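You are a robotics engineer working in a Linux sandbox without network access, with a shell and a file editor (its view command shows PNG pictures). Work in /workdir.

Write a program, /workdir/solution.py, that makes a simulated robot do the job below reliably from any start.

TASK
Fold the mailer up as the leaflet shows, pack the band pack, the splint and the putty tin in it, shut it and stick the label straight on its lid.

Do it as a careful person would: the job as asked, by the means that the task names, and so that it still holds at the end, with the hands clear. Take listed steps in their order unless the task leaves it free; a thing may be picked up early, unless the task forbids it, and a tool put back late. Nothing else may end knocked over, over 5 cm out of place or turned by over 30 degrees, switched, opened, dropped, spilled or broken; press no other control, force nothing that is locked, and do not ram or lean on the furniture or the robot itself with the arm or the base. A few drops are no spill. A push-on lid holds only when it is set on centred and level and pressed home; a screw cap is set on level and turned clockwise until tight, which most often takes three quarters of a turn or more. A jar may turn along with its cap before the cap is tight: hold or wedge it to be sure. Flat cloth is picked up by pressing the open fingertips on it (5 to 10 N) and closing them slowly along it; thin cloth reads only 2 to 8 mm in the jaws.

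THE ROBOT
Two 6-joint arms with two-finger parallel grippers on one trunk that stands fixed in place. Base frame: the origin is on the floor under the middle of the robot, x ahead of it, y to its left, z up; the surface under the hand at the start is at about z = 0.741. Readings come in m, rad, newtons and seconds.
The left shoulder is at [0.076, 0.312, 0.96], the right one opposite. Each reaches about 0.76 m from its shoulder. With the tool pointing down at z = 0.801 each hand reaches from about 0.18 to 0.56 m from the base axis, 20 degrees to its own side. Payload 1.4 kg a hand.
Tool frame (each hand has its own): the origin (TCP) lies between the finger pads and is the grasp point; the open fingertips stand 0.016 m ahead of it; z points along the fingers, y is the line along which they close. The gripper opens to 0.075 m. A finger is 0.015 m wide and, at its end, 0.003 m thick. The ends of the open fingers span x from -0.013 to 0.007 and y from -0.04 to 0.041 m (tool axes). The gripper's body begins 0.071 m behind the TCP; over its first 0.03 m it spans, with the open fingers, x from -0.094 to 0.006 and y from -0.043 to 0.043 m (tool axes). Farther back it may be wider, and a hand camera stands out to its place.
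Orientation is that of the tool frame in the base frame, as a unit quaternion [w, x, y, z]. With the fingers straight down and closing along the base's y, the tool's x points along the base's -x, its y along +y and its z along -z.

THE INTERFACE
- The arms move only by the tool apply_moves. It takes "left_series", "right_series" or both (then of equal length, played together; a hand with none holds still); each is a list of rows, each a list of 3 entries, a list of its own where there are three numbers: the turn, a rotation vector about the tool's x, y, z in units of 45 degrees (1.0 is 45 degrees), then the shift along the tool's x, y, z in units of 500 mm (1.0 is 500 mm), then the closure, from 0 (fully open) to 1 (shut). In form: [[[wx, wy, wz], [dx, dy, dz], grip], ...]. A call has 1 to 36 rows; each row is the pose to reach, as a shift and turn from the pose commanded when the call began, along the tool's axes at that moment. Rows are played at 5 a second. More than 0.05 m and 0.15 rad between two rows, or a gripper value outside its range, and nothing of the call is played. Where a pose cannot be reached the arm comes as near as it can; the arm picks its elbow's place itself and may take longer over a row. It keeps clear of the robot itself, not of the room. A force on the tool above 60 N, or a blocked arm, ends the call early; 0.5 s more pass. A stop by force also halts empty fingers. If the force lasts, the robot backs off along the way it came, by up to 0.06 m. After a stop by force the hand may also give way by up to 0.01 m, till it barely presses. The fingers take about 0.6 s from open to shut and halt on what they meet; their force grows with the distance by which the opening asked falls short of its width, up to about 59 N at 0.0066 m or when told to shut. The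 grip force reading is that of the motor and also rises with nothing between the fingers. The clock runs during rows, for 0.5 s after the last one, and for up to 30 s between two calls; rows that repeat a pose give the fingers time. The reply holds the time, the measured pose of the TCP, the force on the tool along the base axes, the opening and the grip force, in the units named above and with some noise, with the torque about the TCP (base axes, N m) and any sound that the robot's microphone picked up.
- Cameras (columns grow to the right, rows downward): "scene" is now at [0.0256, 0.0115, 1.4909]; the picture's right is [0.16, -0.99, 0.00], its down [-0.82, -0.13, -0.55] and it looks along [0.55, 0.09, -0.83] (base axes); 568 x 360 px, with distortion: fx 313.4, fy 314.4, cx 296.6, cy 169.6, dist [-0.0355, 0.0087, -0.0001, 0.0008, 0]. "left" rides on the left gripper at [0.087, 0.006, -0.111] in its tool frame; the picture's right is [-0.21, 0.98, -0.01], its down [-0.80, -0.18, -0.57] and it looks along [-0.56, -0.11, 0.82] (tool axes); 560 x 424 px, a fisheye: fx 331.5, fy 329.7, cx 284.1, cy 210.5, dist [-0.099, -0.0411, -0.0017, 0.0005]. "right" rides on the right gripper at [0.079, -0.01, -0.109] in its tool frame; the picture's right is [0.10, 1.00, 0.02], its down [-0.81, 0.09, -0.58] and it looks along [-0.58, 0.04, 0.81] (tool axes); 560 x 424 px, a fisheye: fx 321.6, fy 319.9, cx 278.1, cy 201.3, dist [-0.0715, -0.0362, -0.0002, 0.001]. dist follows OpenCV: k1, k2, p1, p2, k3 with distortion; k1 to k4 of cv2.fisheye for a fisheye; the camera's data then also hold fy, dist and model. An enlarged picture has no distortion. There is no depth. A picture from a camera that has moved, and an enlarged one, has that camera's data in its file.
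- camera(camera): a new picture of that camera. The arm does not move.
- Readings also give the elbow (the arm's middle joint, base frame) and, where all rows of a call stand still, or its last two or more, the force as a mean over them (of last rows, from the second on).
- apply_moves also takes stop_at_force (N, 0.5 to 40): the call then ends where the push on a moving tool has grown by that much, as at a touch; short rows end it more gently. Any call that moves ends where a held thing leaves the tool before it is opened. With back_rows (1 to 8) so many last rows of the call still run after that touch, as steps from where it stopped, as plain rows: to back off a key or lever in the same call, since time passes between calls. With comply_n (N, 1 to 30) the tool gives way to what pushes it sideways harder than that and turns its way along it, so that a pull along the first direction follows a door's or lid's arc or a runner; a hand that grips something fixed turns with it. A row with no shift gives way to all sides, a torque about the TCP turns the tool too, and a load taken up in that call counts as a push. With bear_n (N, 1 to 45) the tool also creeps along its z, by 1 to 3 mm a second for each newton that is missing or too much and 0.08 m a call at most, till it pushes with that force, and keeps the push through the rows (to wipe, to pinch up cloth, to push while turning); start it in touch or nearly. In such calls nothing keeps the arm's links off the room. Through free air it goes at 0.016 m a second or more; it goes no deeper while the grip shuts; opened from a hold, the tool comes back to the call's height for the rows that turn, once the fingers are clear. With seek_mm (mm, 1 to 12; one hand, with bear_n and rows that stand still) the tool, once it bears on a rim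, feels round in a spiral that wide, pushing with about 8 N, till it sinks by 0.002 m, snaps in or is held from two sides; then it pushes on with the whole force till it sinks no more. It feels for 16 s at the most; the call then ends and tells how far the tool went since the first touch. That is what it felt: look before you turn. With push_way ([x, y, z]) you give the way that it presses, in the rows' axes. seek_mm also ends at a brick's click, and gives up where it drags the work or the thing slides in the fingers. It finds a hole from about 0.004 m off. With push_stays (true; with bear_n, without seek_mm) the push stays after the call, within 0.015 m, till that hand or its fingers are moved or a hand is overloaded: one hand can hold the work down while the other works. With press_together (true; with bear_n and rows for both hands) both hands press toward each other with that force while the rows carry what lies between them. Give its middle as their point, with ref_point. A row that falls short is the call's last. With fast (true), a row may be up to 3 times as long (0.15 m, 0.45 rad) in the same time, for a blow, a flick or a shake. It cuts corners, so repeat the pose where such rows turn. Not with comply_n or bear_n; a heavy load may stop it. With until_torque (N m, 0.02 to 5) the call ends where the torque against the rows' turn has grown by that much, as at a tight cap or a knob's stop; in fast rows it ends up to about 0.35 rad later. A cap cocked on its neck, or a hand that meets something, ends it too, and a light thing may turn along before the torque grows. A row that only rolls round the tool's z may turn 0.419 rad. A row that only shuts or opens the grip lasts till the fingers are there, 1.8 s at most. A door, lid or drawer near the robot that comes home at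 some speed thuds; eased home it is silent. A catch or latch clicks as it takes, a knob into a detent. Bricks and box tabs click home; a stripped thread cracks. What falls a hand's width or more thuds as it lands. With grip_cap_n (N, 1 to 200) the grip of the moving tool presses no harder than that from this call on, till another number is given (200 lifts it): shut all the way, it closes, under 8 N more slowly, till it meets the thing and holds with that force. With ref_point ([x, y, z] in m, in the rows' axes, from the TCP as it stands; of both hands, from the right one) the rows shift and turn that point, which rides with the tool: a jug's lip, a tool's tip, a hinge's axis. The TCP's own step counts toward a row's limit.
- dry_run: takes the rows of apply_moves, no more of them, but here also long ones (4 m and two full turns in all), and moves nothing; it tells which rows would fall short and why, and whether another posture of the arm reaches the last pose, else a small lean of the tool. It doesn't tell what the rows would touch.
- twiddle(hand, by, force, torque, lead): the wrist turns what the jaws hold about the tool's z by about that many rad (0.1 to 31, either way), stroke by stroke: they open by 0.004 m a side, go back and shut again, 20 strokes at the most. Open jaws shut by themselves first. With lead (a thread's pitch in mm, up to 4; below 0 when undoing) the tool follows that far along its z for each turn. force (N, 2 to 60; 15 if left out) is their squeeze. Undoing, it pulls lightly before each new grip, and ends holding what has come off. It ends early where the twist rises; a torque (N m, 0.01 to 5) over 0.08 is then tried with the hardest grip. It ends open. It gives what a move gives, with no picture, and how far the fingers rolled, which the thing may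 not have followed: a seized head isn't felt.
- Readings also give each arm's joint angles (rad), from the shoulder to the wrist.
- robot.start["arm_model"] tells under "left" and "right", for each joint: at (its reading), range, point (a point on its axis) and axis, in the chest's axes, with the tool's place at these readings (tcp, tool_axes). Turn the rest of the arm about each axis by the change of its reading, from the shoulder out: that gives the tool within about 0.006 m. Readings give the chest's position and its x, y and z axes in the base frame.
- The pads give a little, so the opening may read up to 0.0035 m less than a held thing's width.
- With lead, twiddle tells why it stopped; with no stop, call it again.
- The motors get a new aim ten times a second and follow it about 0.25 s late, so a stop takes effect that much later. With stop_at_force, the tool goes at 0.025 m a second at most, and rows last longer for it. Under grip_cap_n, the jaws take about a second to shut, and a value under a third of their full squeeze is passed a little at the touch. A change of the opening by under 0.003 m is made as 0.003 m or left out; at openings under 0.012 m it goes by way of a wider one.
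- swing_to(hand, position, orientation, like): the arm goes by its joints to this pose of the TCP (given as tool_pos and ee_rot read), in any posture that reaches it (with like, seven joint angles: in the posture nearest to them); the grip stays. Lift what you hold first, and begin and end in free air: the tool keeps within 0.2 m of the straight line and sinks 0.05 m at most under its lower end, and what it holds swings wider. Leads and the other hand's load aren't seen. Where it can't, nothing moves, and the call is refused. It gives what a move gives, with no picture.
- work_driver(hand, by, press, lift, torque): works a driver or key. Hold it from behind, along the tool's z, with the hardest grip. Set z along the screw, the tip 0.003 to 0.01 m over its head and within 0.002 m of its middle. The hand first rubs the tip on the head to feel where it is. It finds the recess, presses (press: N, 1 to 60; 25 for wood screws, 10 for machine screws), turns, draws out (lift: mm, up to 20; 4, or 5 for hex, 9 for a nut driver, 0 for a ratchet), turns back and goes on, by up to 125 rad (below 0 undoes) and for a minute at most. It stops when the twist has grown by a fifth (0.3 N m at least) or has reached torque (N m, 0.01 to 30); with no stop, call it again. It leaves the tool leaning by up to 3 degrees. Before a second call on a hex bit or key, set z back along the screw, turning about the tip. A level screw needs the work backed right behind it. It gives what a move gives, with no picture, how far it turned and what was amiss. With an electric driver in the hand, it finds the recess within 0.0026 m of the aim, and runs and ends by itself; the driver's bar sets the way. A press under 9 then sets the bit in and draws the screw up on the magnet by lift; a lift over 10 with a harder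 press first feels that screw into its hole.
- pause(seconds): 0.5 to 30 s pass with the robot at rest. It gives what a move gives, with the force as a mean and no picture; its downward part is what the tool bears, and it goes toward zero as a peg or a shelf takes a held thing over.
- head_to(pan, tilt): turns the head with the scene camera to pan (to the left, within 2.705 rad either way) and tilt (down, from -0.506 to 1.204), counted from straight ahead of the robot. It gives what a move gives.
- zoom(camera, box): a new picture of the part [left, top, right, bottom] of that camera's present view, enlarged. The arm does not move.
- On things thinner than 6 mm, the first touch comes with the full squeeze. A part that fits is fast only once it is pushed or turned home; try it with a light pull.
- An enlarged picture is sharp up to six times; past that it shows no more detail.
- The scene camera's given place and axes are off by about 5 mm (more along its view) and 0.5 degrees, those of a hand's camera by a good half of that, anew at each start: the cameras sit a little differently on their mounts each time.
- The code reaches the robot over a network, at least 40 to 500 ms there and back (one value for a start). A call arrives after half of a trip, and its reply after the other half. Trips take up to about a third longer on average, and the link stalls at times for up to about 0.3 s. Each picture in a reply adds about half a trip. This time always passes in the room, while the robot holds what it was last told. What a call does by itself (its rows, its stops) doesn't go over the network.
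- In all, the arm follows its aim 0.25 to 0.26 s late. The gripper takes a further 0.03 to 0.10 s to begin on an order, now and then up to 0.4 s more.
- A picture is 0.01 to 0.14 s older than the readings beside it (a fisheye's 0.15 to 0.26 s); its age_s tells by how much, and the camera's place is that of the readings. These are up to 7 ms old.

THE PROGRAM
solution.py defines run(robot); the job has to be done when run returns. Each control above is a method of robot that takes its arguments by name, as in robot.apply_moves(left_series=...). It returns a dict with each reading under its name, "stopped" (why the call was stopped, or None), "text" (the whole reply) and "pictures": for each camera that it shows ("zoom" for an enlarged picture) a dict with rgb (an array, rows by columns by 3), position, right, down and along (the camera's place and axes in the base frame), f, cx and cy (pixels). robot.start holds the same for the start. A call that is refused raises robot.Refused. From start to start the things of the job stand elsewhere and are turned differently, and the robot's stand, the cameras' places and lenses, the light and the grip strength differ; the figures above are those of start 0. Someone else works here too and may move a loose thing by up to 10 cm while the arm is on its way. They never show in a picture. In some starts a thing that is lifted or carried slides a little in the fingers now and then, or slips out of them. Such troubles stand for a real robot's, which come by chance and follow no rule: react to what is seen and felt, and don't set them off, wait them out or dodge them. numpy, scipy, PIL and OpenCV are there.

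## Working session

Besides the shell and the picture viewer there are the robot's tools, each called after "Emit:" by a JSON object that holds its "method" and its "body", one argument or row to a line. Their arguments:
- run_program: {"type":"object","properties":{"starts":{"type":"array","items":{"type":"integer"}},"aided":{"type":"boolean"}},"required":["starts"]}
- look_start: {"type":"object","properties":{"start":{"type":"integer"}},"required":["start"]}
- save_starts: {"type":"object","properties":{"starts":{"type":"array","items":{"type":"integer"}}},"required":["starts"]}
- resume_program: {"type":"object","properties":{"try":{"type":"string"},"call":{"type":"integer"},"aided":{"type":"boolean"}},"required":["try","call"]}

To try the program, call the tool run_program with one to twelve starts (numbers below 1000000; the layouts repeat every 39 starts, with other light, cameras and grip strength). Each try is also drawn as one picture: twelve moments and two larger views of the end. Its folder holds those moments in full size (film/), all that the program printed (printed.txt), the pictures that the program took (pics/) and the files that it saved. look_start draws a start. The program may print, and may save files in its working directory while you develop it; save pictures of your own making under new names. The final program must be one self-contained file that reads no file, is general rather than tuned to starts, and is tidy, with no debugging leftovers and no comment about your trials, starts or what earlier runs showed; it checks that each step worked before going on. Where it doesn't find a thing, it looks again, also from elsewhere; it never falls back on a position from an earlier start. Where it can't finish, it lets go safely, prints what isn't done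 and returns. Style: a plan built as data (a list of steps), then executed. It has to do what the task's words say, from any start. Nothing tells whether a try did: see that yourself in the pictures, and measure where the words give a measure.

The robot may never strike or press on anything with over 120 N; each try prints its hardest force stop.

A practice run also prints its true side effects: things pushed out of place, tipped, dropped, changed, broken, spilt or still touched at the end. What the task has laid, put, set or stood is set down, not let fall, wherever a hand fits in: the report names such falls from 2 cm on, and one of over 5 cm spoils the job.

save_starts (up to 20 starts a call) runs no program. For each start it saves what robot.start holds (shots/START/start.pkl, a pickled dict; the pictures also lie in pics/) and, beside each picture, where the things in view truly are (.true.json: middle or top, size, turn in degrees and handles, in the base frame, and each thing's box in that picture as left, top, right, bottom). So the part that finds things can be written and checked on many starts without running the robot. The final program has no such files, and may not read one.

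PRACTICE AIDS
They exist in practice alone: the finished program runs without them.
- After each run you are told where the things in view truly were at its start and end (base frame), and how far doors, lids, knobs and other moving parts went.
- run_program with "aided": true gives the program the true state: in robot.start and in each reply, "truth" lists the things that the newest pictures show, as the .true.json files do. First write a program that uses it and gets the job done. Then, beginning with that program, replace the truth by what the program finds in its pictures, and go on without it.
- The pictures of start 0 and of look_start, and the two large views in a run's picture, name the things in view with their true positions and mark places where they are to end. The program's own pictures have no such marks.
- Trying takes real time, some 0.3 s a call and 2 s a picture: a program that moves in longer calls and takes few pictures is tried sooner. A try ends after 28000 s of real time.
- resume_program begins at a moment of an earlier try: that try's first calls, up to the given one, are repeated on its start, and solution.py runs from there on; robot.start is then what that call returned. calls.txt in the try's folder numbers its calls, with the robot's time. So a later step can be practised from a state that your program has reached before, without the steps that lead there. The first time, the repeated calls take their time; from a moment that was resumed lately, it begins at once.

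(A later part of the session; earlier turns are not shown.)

```bash
cd /workdir && cat exp/dev.py exp/stored.py exp/e3.py exp/e4.py
```

```text
# ---- development helpers
np.set_printoptions(precision=1,suppress=True,linewidth=200)
_LOG=open('log.txt','w')
def log(*a):
    print(*a,file=_LOG);_LOG.flush()
SHORT={'front wall':'F','back wall':'B','lid':'lid','tuck flap':'tuck'}
for _s in ('left','right'):
    for _n,_k in (('front ear','fe'),('back ear','be'),('outer wall','o'),('wall top','t'),('inner wall','i'),('lid wing','w')): SHORT[f'{_s} {_n}']=_s[0].upper()+_k
def tstr(r):
    s=''
    for t in r.get('truth',[]):
        if t['name']=='mailer': s+=f"M{[int(round(v*1000)) for v in t['centre']]} {t['yaw']:.0f} t{t['tilt']} | "
    s+=' '.join(sorted(f"{SHORT[t['name'][7:]]}={t['now']:.0f}" for t in r.get('truth',[]) if 'now' in t and t['name'].startswith('mailer') and abs(t['now'])>0.6))
    return s
KNOWN=('time_s','left_','right_','chest','head pan','left joints','right joints')
def extra(r):
    return ' ; '.join(l for l in r['text'].split('\n') if not l.startswith(KNOWN))
def true_mailer(r):
    T={t['name']:t for t in r['truth']};m=T['mailer']
    names={'front wall':'front','back wall':'back','lid':'lid','tuck flap':'tuck'}
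    for s in HANDS: names.update({f'{s} outer wall':f'{s} outer'})
    z=(m['centre'][2]+sum(m['foot_top_z']))/3-0.0015
    return pose(rot(EZ*m['yaw']*DEG),[*m['centre'][:2],z])
def state(rig,tag,M=None,hands=HANDS):
    s=f"[{rig.reply['time_s']:.0f}s] {tag}: "
    Mi=inverse(M) if M is not None else np.eye(4)
    for h in hands:
        a=rig.arms[h];A=Mi@a.at;C=Mi@a.aim
        s+=f"{h[0]} tip{apply(A,TIP)*1000} err{(apply(A,TIP)-apply(C,TIP))*1000} F{Mi[:3,:3]@a.force} "
    log(s,tstr(rig.reply),rig.reply['stopped'] or '',extra(rig.reply))
TIP=np.array([0.002,0,0.016])
def stored_rig(robot,st):
    if 'left' not in robot.start['pictures']:
        r=robot.pause(seconds=0.5)
        for h in ('left','right'): r['pictures'].update(robot.camera(camera=h)['pictures'])
        robot.start=r
    rig=Rig(robot)
    for h in HANDS:
        e,m=STORED[f'{st} {h}'];rig.arms[h].errors=np.array(e);rig.arms[h].mount=np.array(m)
    rig.sc=View(robot.start['pictures']['scene'] if 'scene' in robot.start['pictures'] else robot.camera(camera='scene')['pictures']['scene'])
    return rig
def shot(rig,p,w=70):
    u=rig.sc.project(p);u=np.clip(u,[w+1,w*.63+1],[567-w,359-w*.63])
    return rig.robot.zoom(camera='scene',box=[int(u[0]-w),int(u[1]-w*.63),int(u[0]+w),int(u[1]+w*.63)])
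def tip_at(M,p,R,tip=TIP):
    return M@pose(R,np.array(p)*MM-R@tip)
STIFF=np.array([80,80,80,10,10,10.])
def pushing(rig,h,T,F,tip=TIP):
    q=solve_arm(h,T)[0];_,P,A=forward(h,q)
    tau=np.cross(A,apply(T,tip)-P)@np.asarray(F,float)
    return forward(h,q+tau/STIFF)[0]
def now(rig,n):
    return ([t['now'] for t in rig.reply['truth'] if t['name']=='mailer '+n]+[0])[0]
STORED={'25 left': ([-0.07683, 0.02005, -0.08732, 0.00384, -0.00568, 0.0025, -0.01729, 0.00612, 0.00302, 0.00044, 0.00027, 0.00077, 0.0004, 0.00219, 0.00196, -0.00133, 0.00158, -0.001, 0.00244, 0.00089, -0.00042], [[-0.11269, -0.82956, -0.54694, 0.08338], [0.99331, -0.08008, -0.0832, 0.0118], [0.02522, -0.55265, 0.83303, -0.1047], [0.0, 0.0, 0.0, 1.0]]), '25 right': ([-0.02154, -0.02509, -0.01291, -0.00836, -0.00566, -0.01037, -0.00585, -0.00124, 0.00286, 0.00053, 0.00034, 0.00184, 0.00031, 0.004, 0.00165, -0.00536, -0.00332, -0.00249, -0.00039, 0.00364, 0.00518], [[0.04096, -0.78131, -0.6228, 0.08243], [0.99891, 0.04611, 0.00784, -0.00581], [0.02259, -0.62244, 0.78234, -0.10784], [0.0, 0.0, 0.0, 1.0]]), '0 left': ([0.00463, 0.03387, -0.01058, -1e-05, -0.01039, 0.01245, 0.00028, 0.00147, -0.00251, 0.00062, 0.00025, 0.00074, 0.00032, 0.00362, 0.00152, 0.00162, 0.00464, 0.00178, 0.00189, -4e-05, -0.0061], [[-0.2118, -0.80412, -0.55546, 0.08706], [0.9772, -0.18284, -0.10792, 0.00602], [-0.01478, -0.56565, 0.82451, -0.11031], [0.0, 0.0, 0.0, 1.0]]), '0 right': ([-0.01713, 0.02928, 0.0329, -0.00168, -0.00597, 0.00844, -0.00417, -0.0002, 0.00147, 0.00053, 0.00025, 0.00102, 0.00025, 0.00357, 0.00124, -0.00026, -0.00088, 0.00075, -0.00197, -0.00088, 0.00035], [[0.09548, -0.80595, -0.58423, 0.07847], [0.99526, 0.08817, 0.04102, -0.00882], [0.01845, -0.58538, 0.81055, -0.10837], [0.0, 0.0, 0.0, 1.0]]), '12 left':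 ([-0.04208, -0.02234, -0.00409, 0.00419, -0.01071, -0.00914, -0.01062, -8e-05, 0.00137, 0.00065, 0.00022, 0.00087, 0.00038, 0.00313, 0.00202, -0.00188, 0.00477, 0.00325, 0.00037, 0.00068, 0.0011], [[-0.1544, -0.76014, -0.63115, 0.08313], [0.98429, -0.17368, -0.03161, 0.00489], [-0.08559, -0.62611, 0.77502, -0.10779], [0.0, 0.0, 0.0, 1.0]]), '12 right': ([0.01079, -0.00472, 0.01837, -0.00568, -0.0053, 0.00249, 0.00444, -0.00085, -0.00022, 0.00045, 0.00019, 0.00089, 0.00027, 0.00217, 0.00139, -0.00161, -0.0014, -0.00029, -0.00072, 0.00211, 0.00064], [[0.0684, -0.83634, -0.54393, 0.07835], [0.99765, 0.05502, 0.04087, -0.01155], [-0.00425, -0.54544, 0.83814, -0.10967], [0.0, 0.0, 0.0, 1.0]])}
def run(robot):
    rig=stored_rig(robot,12);M=true_mailer(robot.start);Rm=M[:3,:3]
    h='left'
    RL=axes([-0.5,0,-1],-EY)
    rig.swing('right',tip_at(M,[30,-50,60],RL));rig.grip('right',1)
    H=tip_at(M,[30,-50,3],RL)
    rig.move({'right':[H,pushing(rig,'right',H,[0,0,-15])]})
    def Rw(t): return axes([math.sin(t*DEG),0,-math.cos(t*DEG)],-EY)
    rig.swing(h,tip_at(M,[-168,-87,50],Rw(0)))
    def P(x,z,t,g,f=0):
        R=Rw(t);side=-np.sign(R[0,1])
        return pushing(rig,h,tip_at(M,(-x,-87,z),R,np.array([0,side*(0.0375*(1-g)+0.003),0.016])),Rm@[f,0,0])
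    good=None
    for t,g in [(0,1),(15,1),(25,0.5),(40,0.5),(55,0.5)]:
        log('tilt',t,'grip',g);M=true_mailer(rig.reply)
        rig.move({h:[(P(172,30,t,g),g),P(172,6,t,g)]})
        x=163 if g==1 else 160
        for p in [(x+5,-2,0),(x,-1,3),(x,-1,6),(x,4,6),(x,8,5),(x-1,13,4),(x-2,18,3)]:
            rig.move({h:[P(*p[:2],t,g,p[2])]},speed=0.04);state(rig,f'{p}',M,[h])
        if now(rig,'left front ear')>8: good=(t,g)
        shot(rig,apply(M,[-0.13,-0.08,0]),47)
        rig.move({h:[P(172,25,t,g)]});state(rig,'off',M,[h])
    if not good: return
    t,g=good;M=true_mailer(rig.reply);x=163 if g==1 else 160
    rig.move({h:[(P(172,30,t,g),g),P(172,6,t,g)]})
    rig.move({h:[P(*p[:2],t,g,p[2]) for p in [(x+5,-2,0),(x,-1,3),(x,-1,6),(x,4,6),(x,8,5),(x-1,13,4),(x-2,18,3)]]},speed=0.03)
    def arc(a,r=44): return P(100+r*math.cos(a*DEG),1.5+r*math.sin(a*DEG),max(-30,min(50,100-a)),0)
    rig.move({h:[(arc(15),0)]},speed=0.02)
    prev=25
    for top in (45,70,90,110,130,150):
        rig.move({h:[arc(a) for a in range(prev,top+1,5)]},speed=0.06);state(rig,f'to {top}',M,[h])
        if top in (90,150): shot(rig,apply(M,[-0.13,-0.08,0]),47)
        prev=max(10,top-60)
        rig.move({h:[arc(a) for a in range(top,prev-1,-10)]},speed=0.06);state(rig,f'back {prev}',M,[h])
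    for k in range(2):
        rig.wait(6);state(rig,'wait',M,[h])
def run(robot):
    rig=stored_rig(robot,12);M=true_mailer(robot.start);Rm=M[:3,:3]
    RR=axes([-0.5,0,-1],-EY);RL=axes([0.3,0,-1],-EY)
    Hr=lambda M,z=3:tip_at(M,[70,0,z],RR)
    Hl=lambda M,z=3:tip_at(M,[-70,0,z],RL)
    rig.swing('right',Hr(M,50));rig.swing('left',Hl(M,50))
    rig.move({'right':[(Hr(M,10),1)],'left':[(Hl(M,10),1)]})
    goal=M@pose(None,[0.06,-0.12,0])
    for fz,mu in [(8,0.5),(12,0.5),(8,0.5),(8,0.5)]:
        M=true_mailer(rig.reply);d=goal[:3,3]-M[:3,3]
        if np.linalg.norm(d)<0.008: break
        M2=blend(M,goal,min(1,0.07/np.linalg.norm(d)));F=np.array([0,0,-fz]);F2=F+unit(d)*mu*fz
        rig.move({h:[H(M,15),H(M),pushing(rig,h,H(M),F),pushing(rig,h,H(M),F2),pushing(rig,h,H(M2),F2)] for h,H in (('left',Hl),('right',Hr))},speed=0.06)
        state(rig,'dragged',M2);log((inverse(M2)@true_mailer(rig.reply))[:3,3]*1000)
        rig.move({h:[H(M2),H(M2,20)] for h,H in (('left',Hl),('right',Hr))})
    if true_mailer(rig.reply)[0,3]>goal[0,3]+0.012: return
    M=true_mailer(rig.reply);Rm=M[:3,:3]
    h='left'
    H=tip_at(M,[40,20,3],RR)
    rig.move({'right':[tip_at(M,[40,20,20],RR),H,pushing(rig,'right',H,[0,0,-15])]})
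    def Rw(t): return axes([math.sin(t*DEG),0,-math.cos(t*DEG)],-EY)
    def arc(a,r=42): return tip_at(M,(-100-r*math.cos(a*DEG),-87,1.5+r*math.sin(a*DEG)),Rw(max(-10,min(50,130-a))))
    rig.move({h:[arc(30,85),arc(-20,80),arc(-30)]})
    prev=-30
    for top in (0,15,30,50,70,90,110,130,150,165):
        rig.move({h:[arc(a) for a in np.linspace(prev,top,8)]},speed=0.08);state(rig,f'to {top}',M,[h])
        if top in (30,90,150): shot(rig,apply(M,[-0.1,-0.08,0]),47)
        prev=max(-30,top-90)
        rig.move({h:[arc(a) for a in np.linspace(top,prev,8)]},speed=0.08);state(rig,f'back {prev}',M,[h])
    for k in range(2):
        rig.wait(6);state(rig,'wait',M,[h])
    shot(rig,apply(M,[-0.1,-0.08,0]),47)
```

View /workdir/start0/pics/000_scene.png

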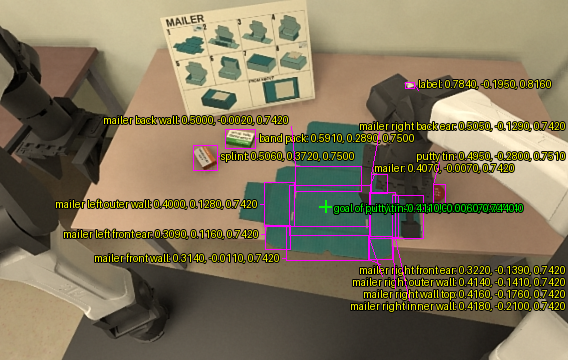

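```bash
cd /workdir && ls runs runs/012_start12 runs/001* tmp tools pics | head -120; python3 -c "
import json
d=json.load(open('shots/12/pics/000_scene.true.json')) if __import__('os').path.exists('shots/12/pics/000_scene.true.json') else None
print(json.dumps(d)[:3500])"
```

```text
pics:

runs:
003_start25
004_start25
005_start0
005_start12
005_start25
006_start12
007_start12
008_start12
009_start12
010_start12
011_start12
012_start12

runs/012_start12:
calls.txt
dry.pkl
film
film.png
log.txt
pics
printed.txt
solution.py

tmp:
c0.jpg
c12.jpg
c25.jpg
cal.pkl
m.jpg
m2.jpg
poses.npy
rect.png

tools:
cal1.py
cal2.py
cal3.py
cal4.py
dry.py
geo.py
kin0.py
mont.py
rect0.py
top.py
v1.py
{"time_s": 0.0, "things": [{"name": "mailer", "centre": [0.45, 0.119, 0.736], "size": [0.206, 0.123, 0.003], "yaw": -84.0, "tilt": 0, "foot_top_z": [0.734, 0.737], "box": [224, 163, 299, 206]}, {"name": "band pack", "centre": [0.473, -0.23, 0.743], "size": [0.083, 0.049, 0.018], "yaw": -16.0, "tilt": 0, "foot_top_z": [0.734, 0.753], "box": [372, 163, 396, 195]}, {"name": "mailer inside", "top": [0.454, 0.119, 0.737], "size": [0.162, 0.096], "yaw": -84.0}, {"name": "splint", "centre": [0.573, 0.466, 0.744], "size": [0.067, 0.04, 0.019], "yaw": 74.0, "tilt": 0, "foot_top_z": [0.734, 0.753], "box": [139, 136, 167, 154]}, {"name": "putty tin", "centre": [0.482, 0.424, 0.743], "size": [0.052, 0.052, 0.018], "yaw": 27.0, "tilt": 0, "foot_top_z": [0.734, 0.752], "box": [149, 162, 169, 179]}, {"name": "label", "centre": [0.66, -0.149, 0.809], "size": [0.11, 0.092, 0.0], "yaw": -109.0, "tilt": 0, "foot_top_z": [0.808, 0.81], "box": [363, 116, 373, 130]}, {"name": "mailer right front ear", "centre": [0.372, -0.017, 0.736], "handles": [[0.379, -0.039, 0.736]], "moves": "turns", "axis": [-0.99, -0.11, 0.0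], "pivot": [0.368, 0.01, 0.736], "now": -0.0, "shut_open": [90.0, 0.0], "box": [298, 200, 321, 221]}, {"name": "mailer right wall top", "centre": [0.468, -0.05, 0.736], "moves": "turns", "axis": [-0.99, -0.11, 0.0], "pivot": [0.468, -0.046, 0.736], "now": 0.0, "shut_open": [90.0, 0.0], "box": [319, 164, 324, 198]}, {"name": "mailer right inner wall", "centre": [0.472, -0.084, 0.736], "handles": [[0.474, -0.107, 0.736]], "moves": "turns", "axis": [-0.99, -0.11, 0.0], "pivot": [0.468, -0.053, 0.736], "now": 0.0, "shut_open": [90.0, 0.0], "box": [319, 163, 346, 198]}, {"name": "mailer right outer wall", "centre": [0.464, -0.015, 0.736], "moves": "turns", "axis": [-0.99, -0.11, 0.0], "pivot": [0.461, 0.016, 0.736], "now": 0.0, "shut_open": [90.0, 0.0], "box": [297, 162, 323, 201]}, {"name": "mailer front wall", "centre": [0.358, 0.109, 0.736], "moves": "turns", "axis": [-0.11, 0.99, 0.0], "pivot": [0.389, 0.113, 0.736], "now": 0.0, "shut_open": [90.0, 0.0], "box": [224, 201, 300, 228]}, {"name": "mailer right back ear", "centre": [0.555, 0.002, 0.736], "handles": [[0.553, -0.02, 0.736]], "moves": "turns", "axis": [-0.99, -0.11, 0.0], "pivot": [0.554, 0.029, 0.736], "now": 0.0, "shut_open": [90.0, 0.0], "box": [294, 147, 308, 163]}, {"name": "mailer back wall", "centre": [0.543, 0.129, 0.736], "moves": "turns", "axis": [0.11, -0.99, 0.0], "pivot": [0.511, 0.125, 0.736], "now": -0.0, "shut_open": [90.0, 0.0], "box": [227, 146, 295, 168]}, {"name": "mailer left front ear", "centre": [0.346, 0.236, 0.736], "handles": [[0.347, 0.258, 0.736]], "moves": "turns", "axis": [0.99, 0.11, 0.0], "pivot": [0.347, 0.208, 0.736], "now": -0.0, "shut_open": [90.0, 0.0], "box": [204, 207, 225, 227]}, {"name": "mailer left inner wall", "centre": [0.429, 0.322, 0.736], "handles": [[0.426, 0.345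, 0.736]], "moves": "turns", "axis": [0.99, 0.11, 0.0], "pivot": [0.432, 0.291, 0.736], "now": 0.0, "shut_open": [90.0, 0.0], "box": [176, 171, 203, 208]}, {"name": "mailer right lid wing", "centre": [0.647, 0.024, 0.736], "handles": [[0.662, 0.003, 0.736]], "moves": "turns", "axis": [-0.99, -0.11, 0.0], "pivot": [0.642, 0.047, 0.736], "now": 0.0, "shut_open": [90.0, 0.0], "box": [289, 120, 307, 146]}]}ls: cannot access 'runs/001*': No such file or directory
```

```bash
cd /workdir && ls runs/003_start25/pics runs/004_start25/pics | head -60; python3 -c "
import numpy as np
p=np.load('tmp/poses.npy');np.set_printoptions(precision=3,suppress=True);print(p.shape);print(p if p.ndim==2 else p[:2])"
```

```text
runs/003_start25/pics:
000_left.json
000_left.png
000_right.json
000_right.png
000_scene.json
000_scene.png
001_zoom.json
001_zoom.png
002_zoom.json
002_zoom.png
003_zoom.json
003_zoom.png
004_zoom.json
004_zoom.png
005_zoom.json
005_zoom.png
006_zoom.json
006_zoom.png
007_zoom.json
007_zoom.png
008_zoom.json
008_zoom.png
009_zoom.json
009_zoom.png
010_zoom.json
010_zoom.png

runs/004_start25/pics:
000_left.json
000_left.png
000_right.json
000_right.png
000_scene.json
000_scene.png
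010_right.json
010_right.png
011_scene.json
011_scene.png
(39, 3)
[[ 0.407 -0.007 -1.519]
 [ 0.412 -0.062 -1.15 ]
 [ 0.359 -0.017 -1.492]
 [ 0.408 -0.012 -2.176]
 [ 0.344  0.091 -1.4  ]
 [ 0.335  0.062 -1.473]
 [ 0.417  0.023 -2.301]
 [ 0.344  0.067 -1.674]
 [ 0.276  0.007 -1.565]
 [ 0.325  0.145 -1.391]
 [ 0.434 -0.068 -1.37 ]
 [ 0.41  -0.058 -1.881]
 [ 0.45   0.119 -1.466]
 [ 0.454  0.065  0.614]
 [ 0.358  0.046 -1.799]
 [ 0.323  0.014 -1.624]
 [ 0.389 -0.086 -1.572]
 [ 0.421 -0.007 -1.736]
 [ 0.304  0.117 -1.717]
 [ 0.377 -0.01  -2.001]
 [ 0.309  0.08  -1.61 ]
 [ 0.401  0.052 -1.955]
 [ 0.448  0.075 -1.878]
 [ 0.266  0.171 -1.601]
 [ 0.339  0.073 -1.466]
 [ 0.447  0.078 -2.087]
 [ 0.382  0.021 -1.597]
 [ 0.42   0.025  0.195]
 [ 0.375  0.031 -1.692]
 [ 0.399 -0.036 -1.912]
 [ 0.325  0.038 -2.174]
 [ 0.479  0.021  2.161]
 [ 0.413  0.141 -1.804]
 [ 0.432  0.038 -1.195]
 [ 0.444  0.024 -1.694]
 [ 0.382  0.074 -1.982]
 [ 0.251  0.193 -1.513]
 [ 0.316 -0.009 -1.548]
 [ 0.43   0.056 -1.622]]
```

```bash
cd /workdir && cat tools/mont.py; python3 tools/mont.py tmp/m.jpg 3 0.8 runs/003_start25/pics/00[2-9]_zoom.png runs/003_start25/pics/010_zoom.png
```

```text
import sys,cv2,numpy as np
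def mont(files,out,cols=3,scale=1.0,label=True):
    ims=[]
    for f in files:
        im=cv2.imread(f) if isinstance(f,str) else f
        if scale!=1: im=cv2.resize(im,None,fx=scale,fy=scale,interpolation=cv2.INTER_AREA if scale<1 else cv2.INTER_CUBIC)
        if label and isinstance(f,str): cv2.putText(im,f[-32:],(3,12),0,0.4,(0,255,255),1)
        ims.append(im)
    h=max(i.shape[0] for i in ims);w=max(i.shape[1] for i in ims)
    rows=(len(ims)+cols-1)//cols
    M=np.zeros((rows*h,cols*w,3),np.uint8)
    for k,i in enumerate(ims):
        M[k//cols*h:k//cols*h+i.shape[0],k%cols*w:k%cols*w+i.shape[1]]=i
    cv2.imwrite(out,M)
if __name__=='__main__':
    mont(sys.argv[4:],sys.argv[1],int(sys.argv[2]),float(sys.argv[3]))
```

View /workdir/tmp/m.jpg

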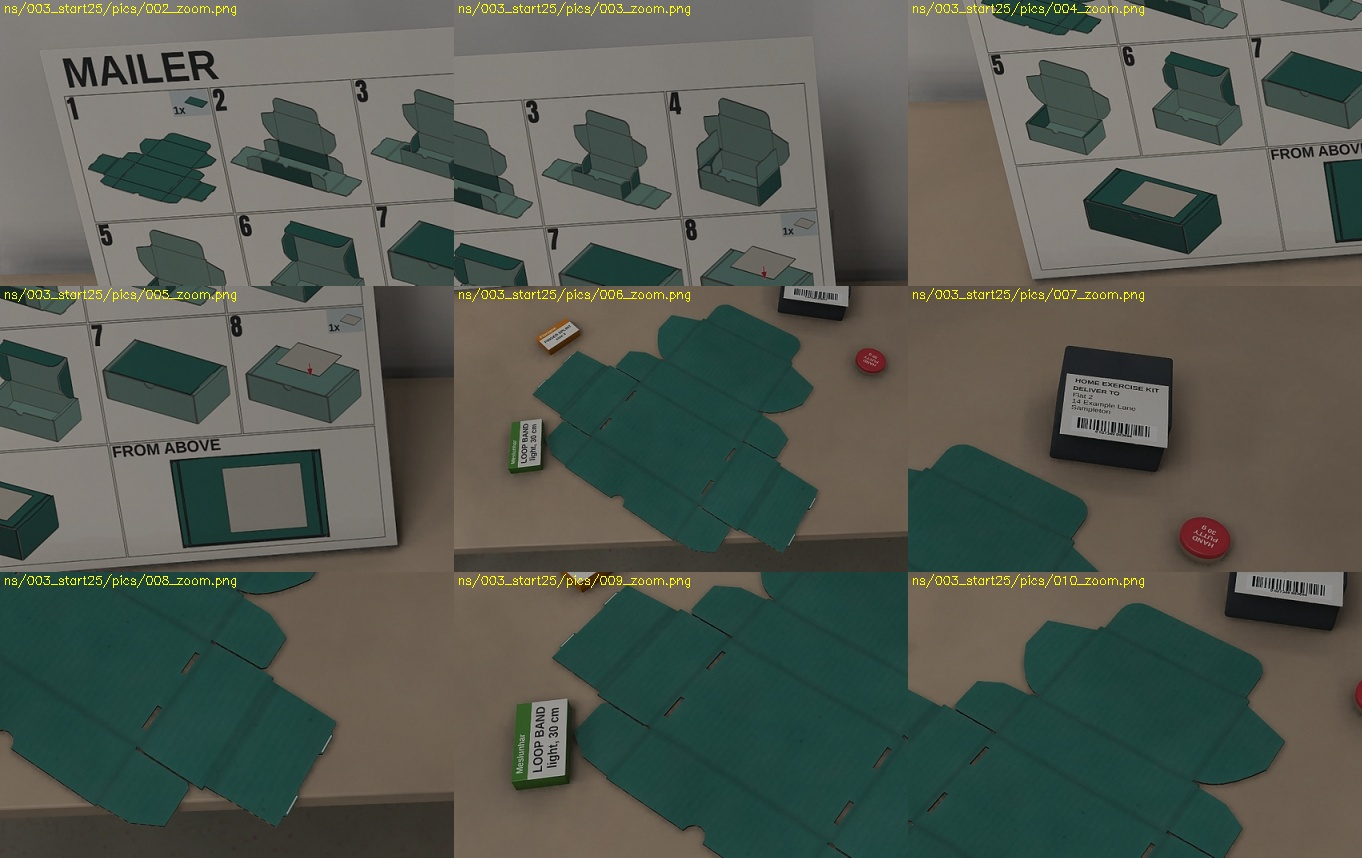

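```bash
cd /workdir && cat > exp/e6.py <<'E'
def run(robot):
    rig=stored_rig(robot,12);M=true_mailer(robot.start);Rm=M[:3,:3]
    h='left'
    RL=axes([-0.5,0,-1],-EY)
    rig.swing('right',tip_at(M,[30,-50,60],RL));rig.grip('right',1)
    H=tip_at(M,[30,-50,3],RL)
    rig.move({'right':[H,pushing(rig,'right',H,[0,0,-20])]})
    def Rw(t): return axes([math.sin(t*DEG),0,-math.cos(t*DEG)],-EY)
    rig.swing(h,tip_at(M,[-168,-87,50],Rw(0)))
    def P(a,r,t,f=0,dz=0,y=-87):
        R=Rw(t);side=np.sign(R[0,1]);tip=np.array([0,side*0.002,0.0155]);a*=DEG
        return pushing(rig,h,tip_at(M,(-100-r*math.cos(a),y,r*math.sin(a)+dz),R,tip),Rm@[f*math.cos(a),0,-f*math.sin(a)])
    for t,f,top in [(10,8,45),(10,12,70),(0,12,80)]:
        log('tilt',t,'f',f);M=true_mailer(rig.reply)
        rig.move({h:[(P(0,72,t,dz=30),1),P(0,68,t,dz=6)]})
        rig.move({h:[P(0,64,t,dz=-2),P(0,57,t,f,dz=-2)]},speed=0.05);state(rig,'on',M,[h])
        prev=0
        for a in (10,25,top):
            rig.move({h:[P(b,57,t,f) for b in np.linspace(prev,a,4)]},speed=0.06);state(rig,f'{a}',M,[h]);prev=a
        shot(rig,apply(M,[-0.13,-0.08,0]),47)
        rig.move({h:[P(top,75,t)]});state(rig,'off',M,[h])
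        if now(rig,'left front ear')>12: break
    else: return
    def arc(a,r=44): return P(a,r,max(-30,min(45,100-a)))
    rig.move({h:[arc(30,80),arc(4,75),arc(4,50)]},speed=0.08)
    prev=5
    for top in (60,90,110,130,150):
        rig.move({h:[arc(a) for a in range(prev,top+1,5)]},speed=0.08);state(rig,f'to {top}',M,[h])
        if top in (90,150): shot(rig,apply(M,[-0.13,-0.08,0]),47)
        prev=max(5,top-90)
        rig.move({h:[arc(a) for a in range(top,prev-1,-5)]},speed=0.08);state(rig,f'back {prev}',M,[h])
    for k in range(3):
        rig.wait(8);state(rig,'wait',M,[h])
E
sh b.sh e6
```

```text
(no output)
```

Emit:
{"method": "run_program", "body": {
  "starts": [12],
  "aided": true
}}

```text
start 12: the program ran to its end; ended at 101 s after 34 calls; force stops 0; side effects: kit box is still touched; picture: runs/013_start12/film.png
truly, at the start (base frame, m): mailer middle [0.45, 0.119, 0.736], turned -84.0 degrees; band pack middle [0.473, -0.23, 0.743], turned -16.0 degrees; mailer inside top [0.454, 0.119, 0.737], turned -84.0 degrees; splint middle [0.573, 0.466, 0.744], turned 74.0 degrees; putty tin middle [0.482, 0.424, 0.743], turned 27.0 degrees; label middle [0.66, -0.149, 0.809], turned -109.0 degrees; mailer right front ear middle [0.372, -0.017, 0.736], turned to -0.0 degrees (shut 90.0, open 0.0); mailer right wall top middle [0.468, -0.05, 0.736], turned to 0.0 degrees (shut 90.0, open 0.0); mailer right inner wall middle [0.472, -0.084, 0.736], turned to 0.0 degrees (shut 90.0, open 0.0); mailer right outer wall middle [0.464, -0.015, 0.736], turned to 0.0 degrees (shut 90.0, open 0.0); mailer front wall middle [0.358, 0.109, 0.736], turned to 0.0 degrees (shut 90.0, open 0.0); mailer right back ear middle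 [0.555, 0.002, 0.736], turned to 0.0 degrees (shut 90.0, open 0.0); mailer back wall middle [0.543, 0.129, 0.736], turned to -0.0 degrees (shut 90.0, open 0.0); mailer left front ear middle [0.346, 0.236, 0.736], turned to -0.0 degrees (shut 90.0, open 0.0); mailer left inner wall middle [0.429, 0.322, 0.736], turned to 0.0 degrees (shut 90.0, open 0.0); mailer right lid wing middle [0.647, 0.024, 0.736], turned to 0.0 degrees (shut 90.0, open 0.0)
truly, at the end (base frame, m): mailer middle [0.453, 0.113, 0.736], turned -83.0 degrees; band pack middle [0.473, -0.23, 0.743], turned -16.0 degrees; mailer inside top [0.457, 0.114, 0.737], turned -83.0 degrees; splint middle [0.573, 0.466, 0.744], turned 74.0 degrees; putty tin middle [0.482, 0.424, 0.743], turned 27.0 degrees; label middle [0.66, -0.149, 0.809], turned -109.0 degrees; mailer left front ear middle [0.348, 0.212, 0.761], turned to 65.1 degrees (shut 90.0, open 0.0); mailer front wall middle [0.361, 0.102, 0.736], turned to 0.0 degrees (shut 90.0, open 0.0); mailer right front ear middle [0.378, -0.025, 0.736], turned to 0.0 degrees (shut 90.0, open 0.0); mailer left outer wall middle [0.436, 0.247, 0.736], turned to 0.1 degrees (shut 90.0, open 0.0); mailer left wall top middle [0.431, 0.282, 0.736], turned to -0.0 degrees (shut 90.0, open 0.0); mailer right outer wall middle [0.47, -0.02, 0.736], turned to 0.0 degrees (shut 90.0, open 0.0); mailer left inner wall middle [0.427, 0.316, 0.736], turned to -0.0 degrees (shut 90.0, open 0.0); mailer right wall top middle [0.475, -0.055, 0.736], turned to -0.0 degrees (shut 90.0, open 0.0); mailer back wall middle [0.545, 0.125, 0.736], turned to -0.0 degrees (shut 90.0, open 0.0); mailer right back ear middle [0.56, -0.001, 0.736], turned to 0.0 degrees (shut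 90.0, open 0.0)
truly, parts that move: mailer right front ear turns from 90 (shut) to 0 (open) degrees: -0 at the start, -0 to -0 on the way, 0 at the end; mailer right wall top turns from 90 (shut) to 0 (open) degrees: 0 at the start, 0 to 0 on the way, -0 at the end; mailer right inner wall turns from 90 (shut) to 0 (open) degrees: 0 at the start, 0 to 0 on the way, -0 at the end; mailer right outer wall turns from 90 (shut) to 0 (open) degrees: 0 at the start, 0 to 0 on the way, 0 at the end; mailer front wall turns from 90 (shut) to 0 (open) degrees: 0 at the start, 0 to 0.1 on the way, 0 at the end; mailer right back ear turns from 90 (shut) to 0 (open) degrees: 0 at the start, 0 to 0 on the way, 0 at the end; mailer back wall turns from 90 (shut) to 0 (open) degrees: -0 at the start, -0 to -0 on the way, -0 at the end; mailer left front ear turns from 90 (shut) to 0 (open) degrees: -0 at the start, -0 to 117.6 on the way, 65.1 at the end
```

```bash
cd /workdir && sh l.sh 3 0.7
```

```text
tilt 10 f 8
[10s] on: l tip[-156.4  -89.     1.3] err[-32.6  -2.3  -3.6] F[-9.5 -0.9  4.8]  M[450, 119, 736] -84 t0 |   
[12s] 10: l tip[-156.3  -89.4    5.1] err[-31.9  -2.3  -9.5] F[-7.9 -1.9 -0.2]  M[450, 119, 736] -84 t0 | Lfe=4  
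[14s] 25: l tip[-154.5  -89.2   17.2] err[-30.5  -1.7  -7.9] F[-6.3  0.3 -0.4]  M[450, 119, 736] -84 t0 | Lfe=16  
[15s] 45: l tip[-148.1  -89.2   32.2] err[-26.9  -1.3  -3.9] F[-6.2 -0.3  1.4]  M[450, 119, 736] -84 t0 | Lfe=32  
[17s] off: l tip[-155.7  -89.2   50.3] err[-0.8 -0.6 -1.9] F[ 1.2  1.4 -0.8]  M[450, 119, 736] -84 t0 | Lfe=11  
tilt 10 f 12
[20s] on: l tip[-147.4  -90.2    2.6] err[-40.6  -3.6  -7.7] F[-8.8  0.9  1.2]  M[453, 113, 736] -83 t0 | Lfe=11  
[22s] 10: l tip[-146.2  -90.4    8.4] err[-38.2  -3.2 -10.4] F[-7.6 -0.4  1.2]  M[453, 113, 736] -83 t0 | Lfe=17  
[24s] 25: l tip[-142.4  -90.2   18.9] err[-32.9  -2.7  -8.1] F[-7.5 -0.5  1.1]  M[453, 113, 736] -83 t0 | Lfe=28  
[25s] 70: l tip[-127.7  -90.2   38.5] err[-15.6  -0.4  -0.2] F[-4.4 -0.   3.4]  M[453, 113, 736] -83 t0 | Lfe=54  
[27s] off: l tip[-131.8  -90.1   66. ] err[-4.3 -1.5 -3.6] F[ 0.6 -1.6 -0.8]  M[453, 113, 736] -83 t0 | Lfe=24  
[32s] to 60: l tip[-126.   -88.    35.5] err[-2.8  0.9 -0.9] F[-2.   0.9 -0.8]  M[453, 113, 736] -83 t0 | Lfe=50  
[36s] back 5: l tip[-143.8  -90.3    2.8] err[ 1.1 -1.3  0.7] F[ 0.1 -0.3  1.2]  M[453, 113, 736] -83 t0 | Lfe=26  
[40s] to 90: l tip[-106.1  -88.6   42.1] err[-4.3  0.  -1. ] F[-1.3 -1.2 -1.1]  M[453, 113, 736] -83 t0 | Lfe=79  
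[45s] back 5: l tip[-144.3  -90.3    4.1] err[ 0.6 -1.3  2. ] F[ 0.7 -1.6  0.6]  M[453, 113, 736] -83 t0 | Lfe=39  
[50s] to 110: l tip[-89.5 -88.8  43.8] err[-2.5  0.1  2.6] F[-3.  -2.6  1.2]  M[453, 113, 736] -83 t0 | Lfe=101  
[55s] back 20: l tip[-141.2  -89.2   15.1] err[ 1.2 -0.3  1.8] F[ 0.1  0.8 -1.4]  M[453, 113, 736] -83 t0 | Lfe=51  
[60s] to 130: l tip[-81.2 -89.2  42.8] err[-7.5 -0.3  8.6] F[-2.6 -2.5  2.6]  M[453, 113, 736] -83 t0 | Lfe=115  the left forearm leant on something, up to 4 N
[65s] back 40: l tip[-135.   -89.2   25.1] err[-0.3 -0.2 -1.4] F[ 0.9 -0.5 -0.4]  M[453, 113, 736] -83 t0 | Lfe=60  
[70s] to 150: l tip[-79.  -88.9  41.2] err[-15.1   0.1  18.6] F[-2.4 -2.5  1.1]  M[453, 113, 736] -83 t0 | Lfe=118  left hand out of reach, approached as far as the arm can: row 21 (row 21: the arm would meet the other a
[74s] back 60: l tip[-134.8  -89.9   45.2] err[-11.6  -1.1   8.8] F[ 2.9 -2.5  1.7]  M[453, 113, 736] -83 t0 | Lfe=65  
[83s] wait: l tip[-134.5  -89.6   45.5] err[-11.2  -0.8   9.1] F[-0.1 -1.8  0.6]  M[453, 113, 736] -83 t0 | Lfe=65  
[92s] wait: l tip[-134.5  -89.6   45.5] err[-11.2  -0.8   9.1] F[ 0.7 -0.4  0. ]  M[453, 113, 736] -83 t0 | Lfe=65  
[101s] wait: l tip[-134.5  -89.6   45.5] err[-11.2  -0.8   9.1] F[ 1.4 -1.3 -0.2]  M[453, 113, 736] -83 t0 | Lfe=65  
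```

```bash
cd /workdir && grep -n "out of reach" runs/013_start12/log.txt | cut -c100-600; cat > exp/e7.py <<'E'
def run(robot):
    st=which(robot);rig=stored_rig(robot,st);M=true_mailer(robot.start);Rm=M[:3,:3]
    h='left'
    RL=axes([-0.6,0,-1],-EY)
    rig.swing('right',tip_at(M,[80,-50,60],RL));rig.grip('right',1)
    H=tip_at(M,[80,-50,3],RL)
    rig.move({'right':[H,pushing(rig,'right',H,[0,0,-20])]})
    def Rw(t): return axes([math.sin(t*DEG),0,-math.cos(t*DEG)],-EY)
    rig.swing(h,tip_at(M,[-168,-87,50],Rw(0)))
    def P(a,r,t,f=0,dz=0,y=-87):
        R=Rw(t);side=np.sign(R[0,1]);tip=np.array([0,side*0.002,0.0155]);a*=DEG
        return pushing(rig,h,tip_at(M,(-100-r*math.cos(a),y,r*math.sin(a)+dz),R,tip),Rm@[f*math.cos(a),0,-f*math.sin(a)])
    t,f,top=10,8,65
    rig.move({h:[(P(0,72,t,dz=30),1),P(0,68,t,dz=6)]})
    rig.move({h:[P(0,64,t,dz=-2),P(0,57,t,f,dz=-2)]+[P(b,57,t,f) for b in np.linspace(0,top,8)]},speed=0.05);state(rig,'up',M,[h])
    rig.move({h:[P(top,75,t)]});state(rig,'off',M,[h])
    def arc(a,r=44): return P(a,r,max(0,min(45,120-a)),dz=5*(a>100))
    rig.move({h:[arc(30,80),arc(4,75),arc(4,50)]},speed=0.08)
    prev=5
    for top,w in ((130,0),(150,0),(170,0),(185,0),(185,10),(230,0),(230,10)):
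        path=[arc(a) for a in range(prev,min(185,top)+1,5)]
        if top>185: path+=[pushing(rig,h,arc(180,30),[0,0,-15])]
        rig.move({h:path},speed=0.08);state(rig,f'to {top}',M,[h])
        if w: rig.wait(w)
        if top in (185,): shot(rig,apply(M,[-0.1,-0.08,0]),47)
        prev=45
        rig.move({h:[arc(a) for a in range(min(180,top),prev-1,-15)]},speed=0.08);state(rig,f'back {prev}',M,[h])
    for k in range(3):
        rig.wait(10);state(rig,'wait',M,[h])
E
cat >> exp/dev.py <<'E'
def which(robot):
    c=[t for t in robot.start['truth'] if t['name']=='mailer'][0]['centre']
    return min({0:(.407,-.007),12:(.45,.119),25:(.447,.078)}.items(),key=lambda kv:math.hypot(kv[1][0]-c[0],kv[1][1]-c[1]))[0]
E
sh b.sh e7
```

```text
] -83 t0 | Lfe=118  left hand out of reach, approached as far as the arm can: row 21 (row 21: the arm would meet the other arm; short by 0.007 m and 0.0 rad) ; the left forearm leant on something, up to 5 N
```

Emit:
{"method": "run_program", "body": {
  "starts": [12,0],
  "aided": true
}}

```text
start 12: the program ran to its end; ended at 137 s after 29 calls; force stops 0; side effects: kit box is still touched; picture: runs/014_start12/film.png
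truly, at the start (base frame, m): mailer middle [0.45, 0.119, 0.736], turned -84.0 degrees; band pack middle [0.473, -0.23, 0.743], turned -16.0 degrees; mailer inside top [0.454, 0.119, 0.737], turned -84.0 degrees; splint middle [0.573, 0.466, 0.744], turned 74.0 degrees; putty tin middle [0.482, 0.424, 0.743], turned 27.0 degrees; label middle [0.66, -0.149, 0.809], turned -109.0 degrees; mailer right front ear middle [0.372, -0.017, 0.736], turned to -0.0 degrees (shut 90.0, open 0.0); mailer right wall top middle [0.468, -0.05, 0.736], turned to 0.0 degrees (shut 90.0, open 0.0); mailer right inner wall middle [0.472, -0.084, 0.736], turned to 0.0 degrees (shut 90.0, open 0.0); mailer right outer wall middle [0.464, -0.015, 0.736], turned to 0.0 degrees (shut 90.0, open 0.0); mailer front wall middle [0.358, 0.109, 0.736], turned to 0.0 degrees (shut 90.0, open 0.0); mailer right back ear middle [0.555, 0.002, 0.736], turned to 0.0 degrees (shut 90.0, open 0.0); mailer back wall middle [0.543, 0.129, 0.736], turned to -0.0 degrees (shut 90.0, open 0.0); mailer left front ear middle [0.346, 0.236, 0.736], turned to -0.0 degrees (shut 90.0, open 0.0); mailer left inner wall middle [0.429, 0.322, 0.736], turned to 0.0 degrees (shut 90.0, open 0.0); mailer right lid wing middle [0.647, 0.024, 0.736], turned to 0.0 degrees (shut 90.0, open 0.0)
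truly, at the end (base frame, m): mailer middle [0.45, 0.119, 0.736], turned -84.0 degrees; band pack middle [0.473, -0.23, 0.743], turned -16.0 degrees; mailer inside top [0.454, 0.119, 0.737], turned -84.0 degrees; splint middle [0.573, 0.466, 0.744], turned 74.0 degrees; putty tin middle [0.482, 0.424, 0.743], turned 27.0 degrees; label middle [0.66, -0.149, 0.809], turned -109.0 degrees; mailer left front ear middle [0.349, 0.202, 0.762], turned to 103.8 degrees (shut 90.0, open 0.0); mailer right front ear middle [0.373, -0.018, 0.736], turned to 0.0 degrees (shut 90.0, open 0.0); mailer right outer wall middle [0.465, -0.015, 0.736], turned to 0.0 degrees (shut 90.0, open 0.0); mailer left outer wall middle [0.436, 0.253, 0.736], turned to -0.0 degrees (shut 90.0, open 0.0); mailer right wall top middle [0.468, -0.05, 0.736], turned to -0.0 degrees (shut 90.0, open 0.0); mailer left wall top middle [0.432, 0.288, 0.736], turned to -0.0 degrees (shut 90.0, open 0.0); mailer front wall middle [0.358, 0.109, 0.736], turned to 0.0 degrees (shut 90.0, open 0.0); mailer left inner wall middle [0.428, 0.322, 0.736], turned to -0.0 degrees (shut 90.0, open 0.0); mailer right inner wall middle [0.472, -0.084, 0.736], turned to -0.0 degrees (shut 90.0, open 0.0); mailer right back ear middle [0.555, 0.002, 0.736], turned to 0.0 degrees (shut 90.0, open 0.0)
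truly, parts that move: mailer right front ear turns from 90 (shut) to 0 (open) degrees: -0 at the start, -0 to -0 on the way, 0 at the end; mailer right wall top turns from 90 (shut) to 0 (open) degrees: 0 at the start, 0 to 0 on the way, -0 at the end; mailer right inner wall turns from 90 (shut) to 0 (open) degrees: 0 at the start, 0 to 0 on the way, -0 at the end; mailer right outer wall turns from 90 (shut) to 0 (open) degrees: 0 at the start, 0 to 0 on the way, 0 at the end; mailer front wall turns from 90 (shut) to 0 (open) degrees: 0 at the start, 0 to 0 on the way, 0 at the end; mailer right back ear turns from 90 (shut) to 0 (open) degrees: 0 at the start, 0 to 0 on the way, 0 at the end; mailer back wall turns from 90 (shut) to 0 (open) degrees: -0 at the start, -0 to -0 on the way, -0 at the end; mailer left front ear turns from 90 (shut) to 0 (open) degrees: -0 at the start, -0 to 172 on the way, 103.8 at the end

start 0: the program ran to its end; ended at 132 s after 29 calls; force stops 0; side effects: kit box is still touched; picture: runs/014_start0/film.png
truly, at the start (base frame, m): mailer middle [0.407, -0.007, 0.742], turned -87.0 degrees; band pack middle [0.591, 0.289, 0.75], turned 86.0 degrees; mailer inside top [0.411, -0.006, 0.744], turned -87.0 degrees; splint middle [0.506, 0.372, 0.75], turned -136.0 degrees; putty tin middle [0.495, -0.28, 0.751], turned 84.0 degrees; label middle [0.784, -0.195, 0.816], turned -46.0 degrees; mailer right front ear middle [0.322, -0.139, 0.742], turned to -0.0 degrees (shut 90.0, open 0.0); mailer front wall middle [0.314, -0.011, 0.742], turned to 0.0 degrees (shut 90.0, open 0.0); mailer right outer wall middle [0.414, -0.141, 0.742], turned to 0.0 degrees (shut 90.0, open 0.0); mailer right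 wall top middle [0.416, -0.176, 0.742], turned to 0.0 degrees (shut 90.0, open 0.0); mailer right inner wall middle [0.418, -0.21, 0.742], turned to 0.0 degrees (shut 90.0, open 0.0); mailer right back ear middle [0.505, -0.129, 0.742], turned to 0.0 degrees (shut 90.0, open 0.0); mailer back wall middle [0.5, -0.002, 0.742], turned to -0.0 degrees (shut 90.0, open 0.0); mailer left front ear middle [0.309, 0.116, 0.742], turned to -0.0 degrees (shut 90.0, open 0.0); mailer left outer wall middle [0.4, 0.128, 0.742], turned to 0.0 degrees (shut 90.0, open 0.0); mailer right lid wing middle [0.598, -0.112, 0.742], turned to 0.0 degrees (shut 90.0, open 0.0)
truly, at the end (base frame, m): mailer middle [0.407, -0.006, 0.742], turned -87.0 degrees; band pack middle [0.591, 0.289, 0.75], turned 86.0 degrees; mailer inside top [0.411, -0.006, 0.744], turned -87.0 degrees; splint middle [0.506, 0.372, 0.75], turned -136.0 degrees; putty tin middle [0.495, -0.28, 0.751], turned 84.0 degrees; label middle [0.784, -0.195, 0.816], turned -46.0 degrees; mailer left front ear middle [0.31, 0.082, 0.769], turned to 103.8 degrees (shut 90.0, open 0.0); mailer right front ear middle [0.322, -0.139, 0.742], turned to 0.0 degrees (shut 90.0, open 0.0); mailer right outer wall middle [0.414, -0.141, 0.742], turned to 0.0 degrees (shut 90.0, open 0.0); mailer right wall top middle [0.416, -0.176, 0.742], turned to -0.0 degrees (shut 90.0, open 0.0); mailer left outer wall middle [0.4, 0.128, 0.742], turned to -0.0 degrees (shut 90.0, open 0.0); mailer left wall top middle [0.398, 0.163, 0.742], turned to -0.0 degrees (shut 90.0, open 0.0); mailer front wall middle [0.314, -0.011, 0.742], turned to 0.0 degrees (shut 90.0, open 0.0); mailer left inner wall middle [0.396, 0.197, 0.742],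 turned to 0.0 degrees (shut 90.0, open 0.0); mailer right inner wall middle [0.418, -0.21, 0.742], turned to -0.0 degrees (shut 90.0, open 0.0); mailer right back ear middle [0.505, -0.129, 0.742], turned to 0.0 degrees (shut 90.0, open 0.0)
truly, parts that move: mailer right front ear turns from 90 (shut) to 0 (open) degrees: -0 at the start, -0 to -0 on the way, 0 at the end; mailer front wall turns from 90 (shut) to 0 (open) degrees: 0 at the start, -0.1 to 0 on the way, 0 at the end; mailer right outer wall turns from 90 (shut) to 0 (open) degrees: 0 at the start, 0 to 0 on the way, 0 at the end; mailer right wall top turns from 90 (shut) to 0 (open) degrees: 0 at the start, 0 to 0 on the way, -0 at the end; mailer right inner wall turns from 90 (shut) to 0 (open) degrees: 0 at the start, 0 to 0 on the way, -0 at the end; mailer right back ear turns from 90 (shut) to 0 (open) degrees: 0 at the start, 0 to 0 on the way, 0 at the end; mailer back wall turns from 90 (shut) to 0 (open) degrees: -0 at the start, -0 to -0 on the way, -0 at the end; mailer left front ear turns from 90 (shut) to 0 (open) degrees: -0 at the start, -0 to 172 on the way, 103.8 at the end
```

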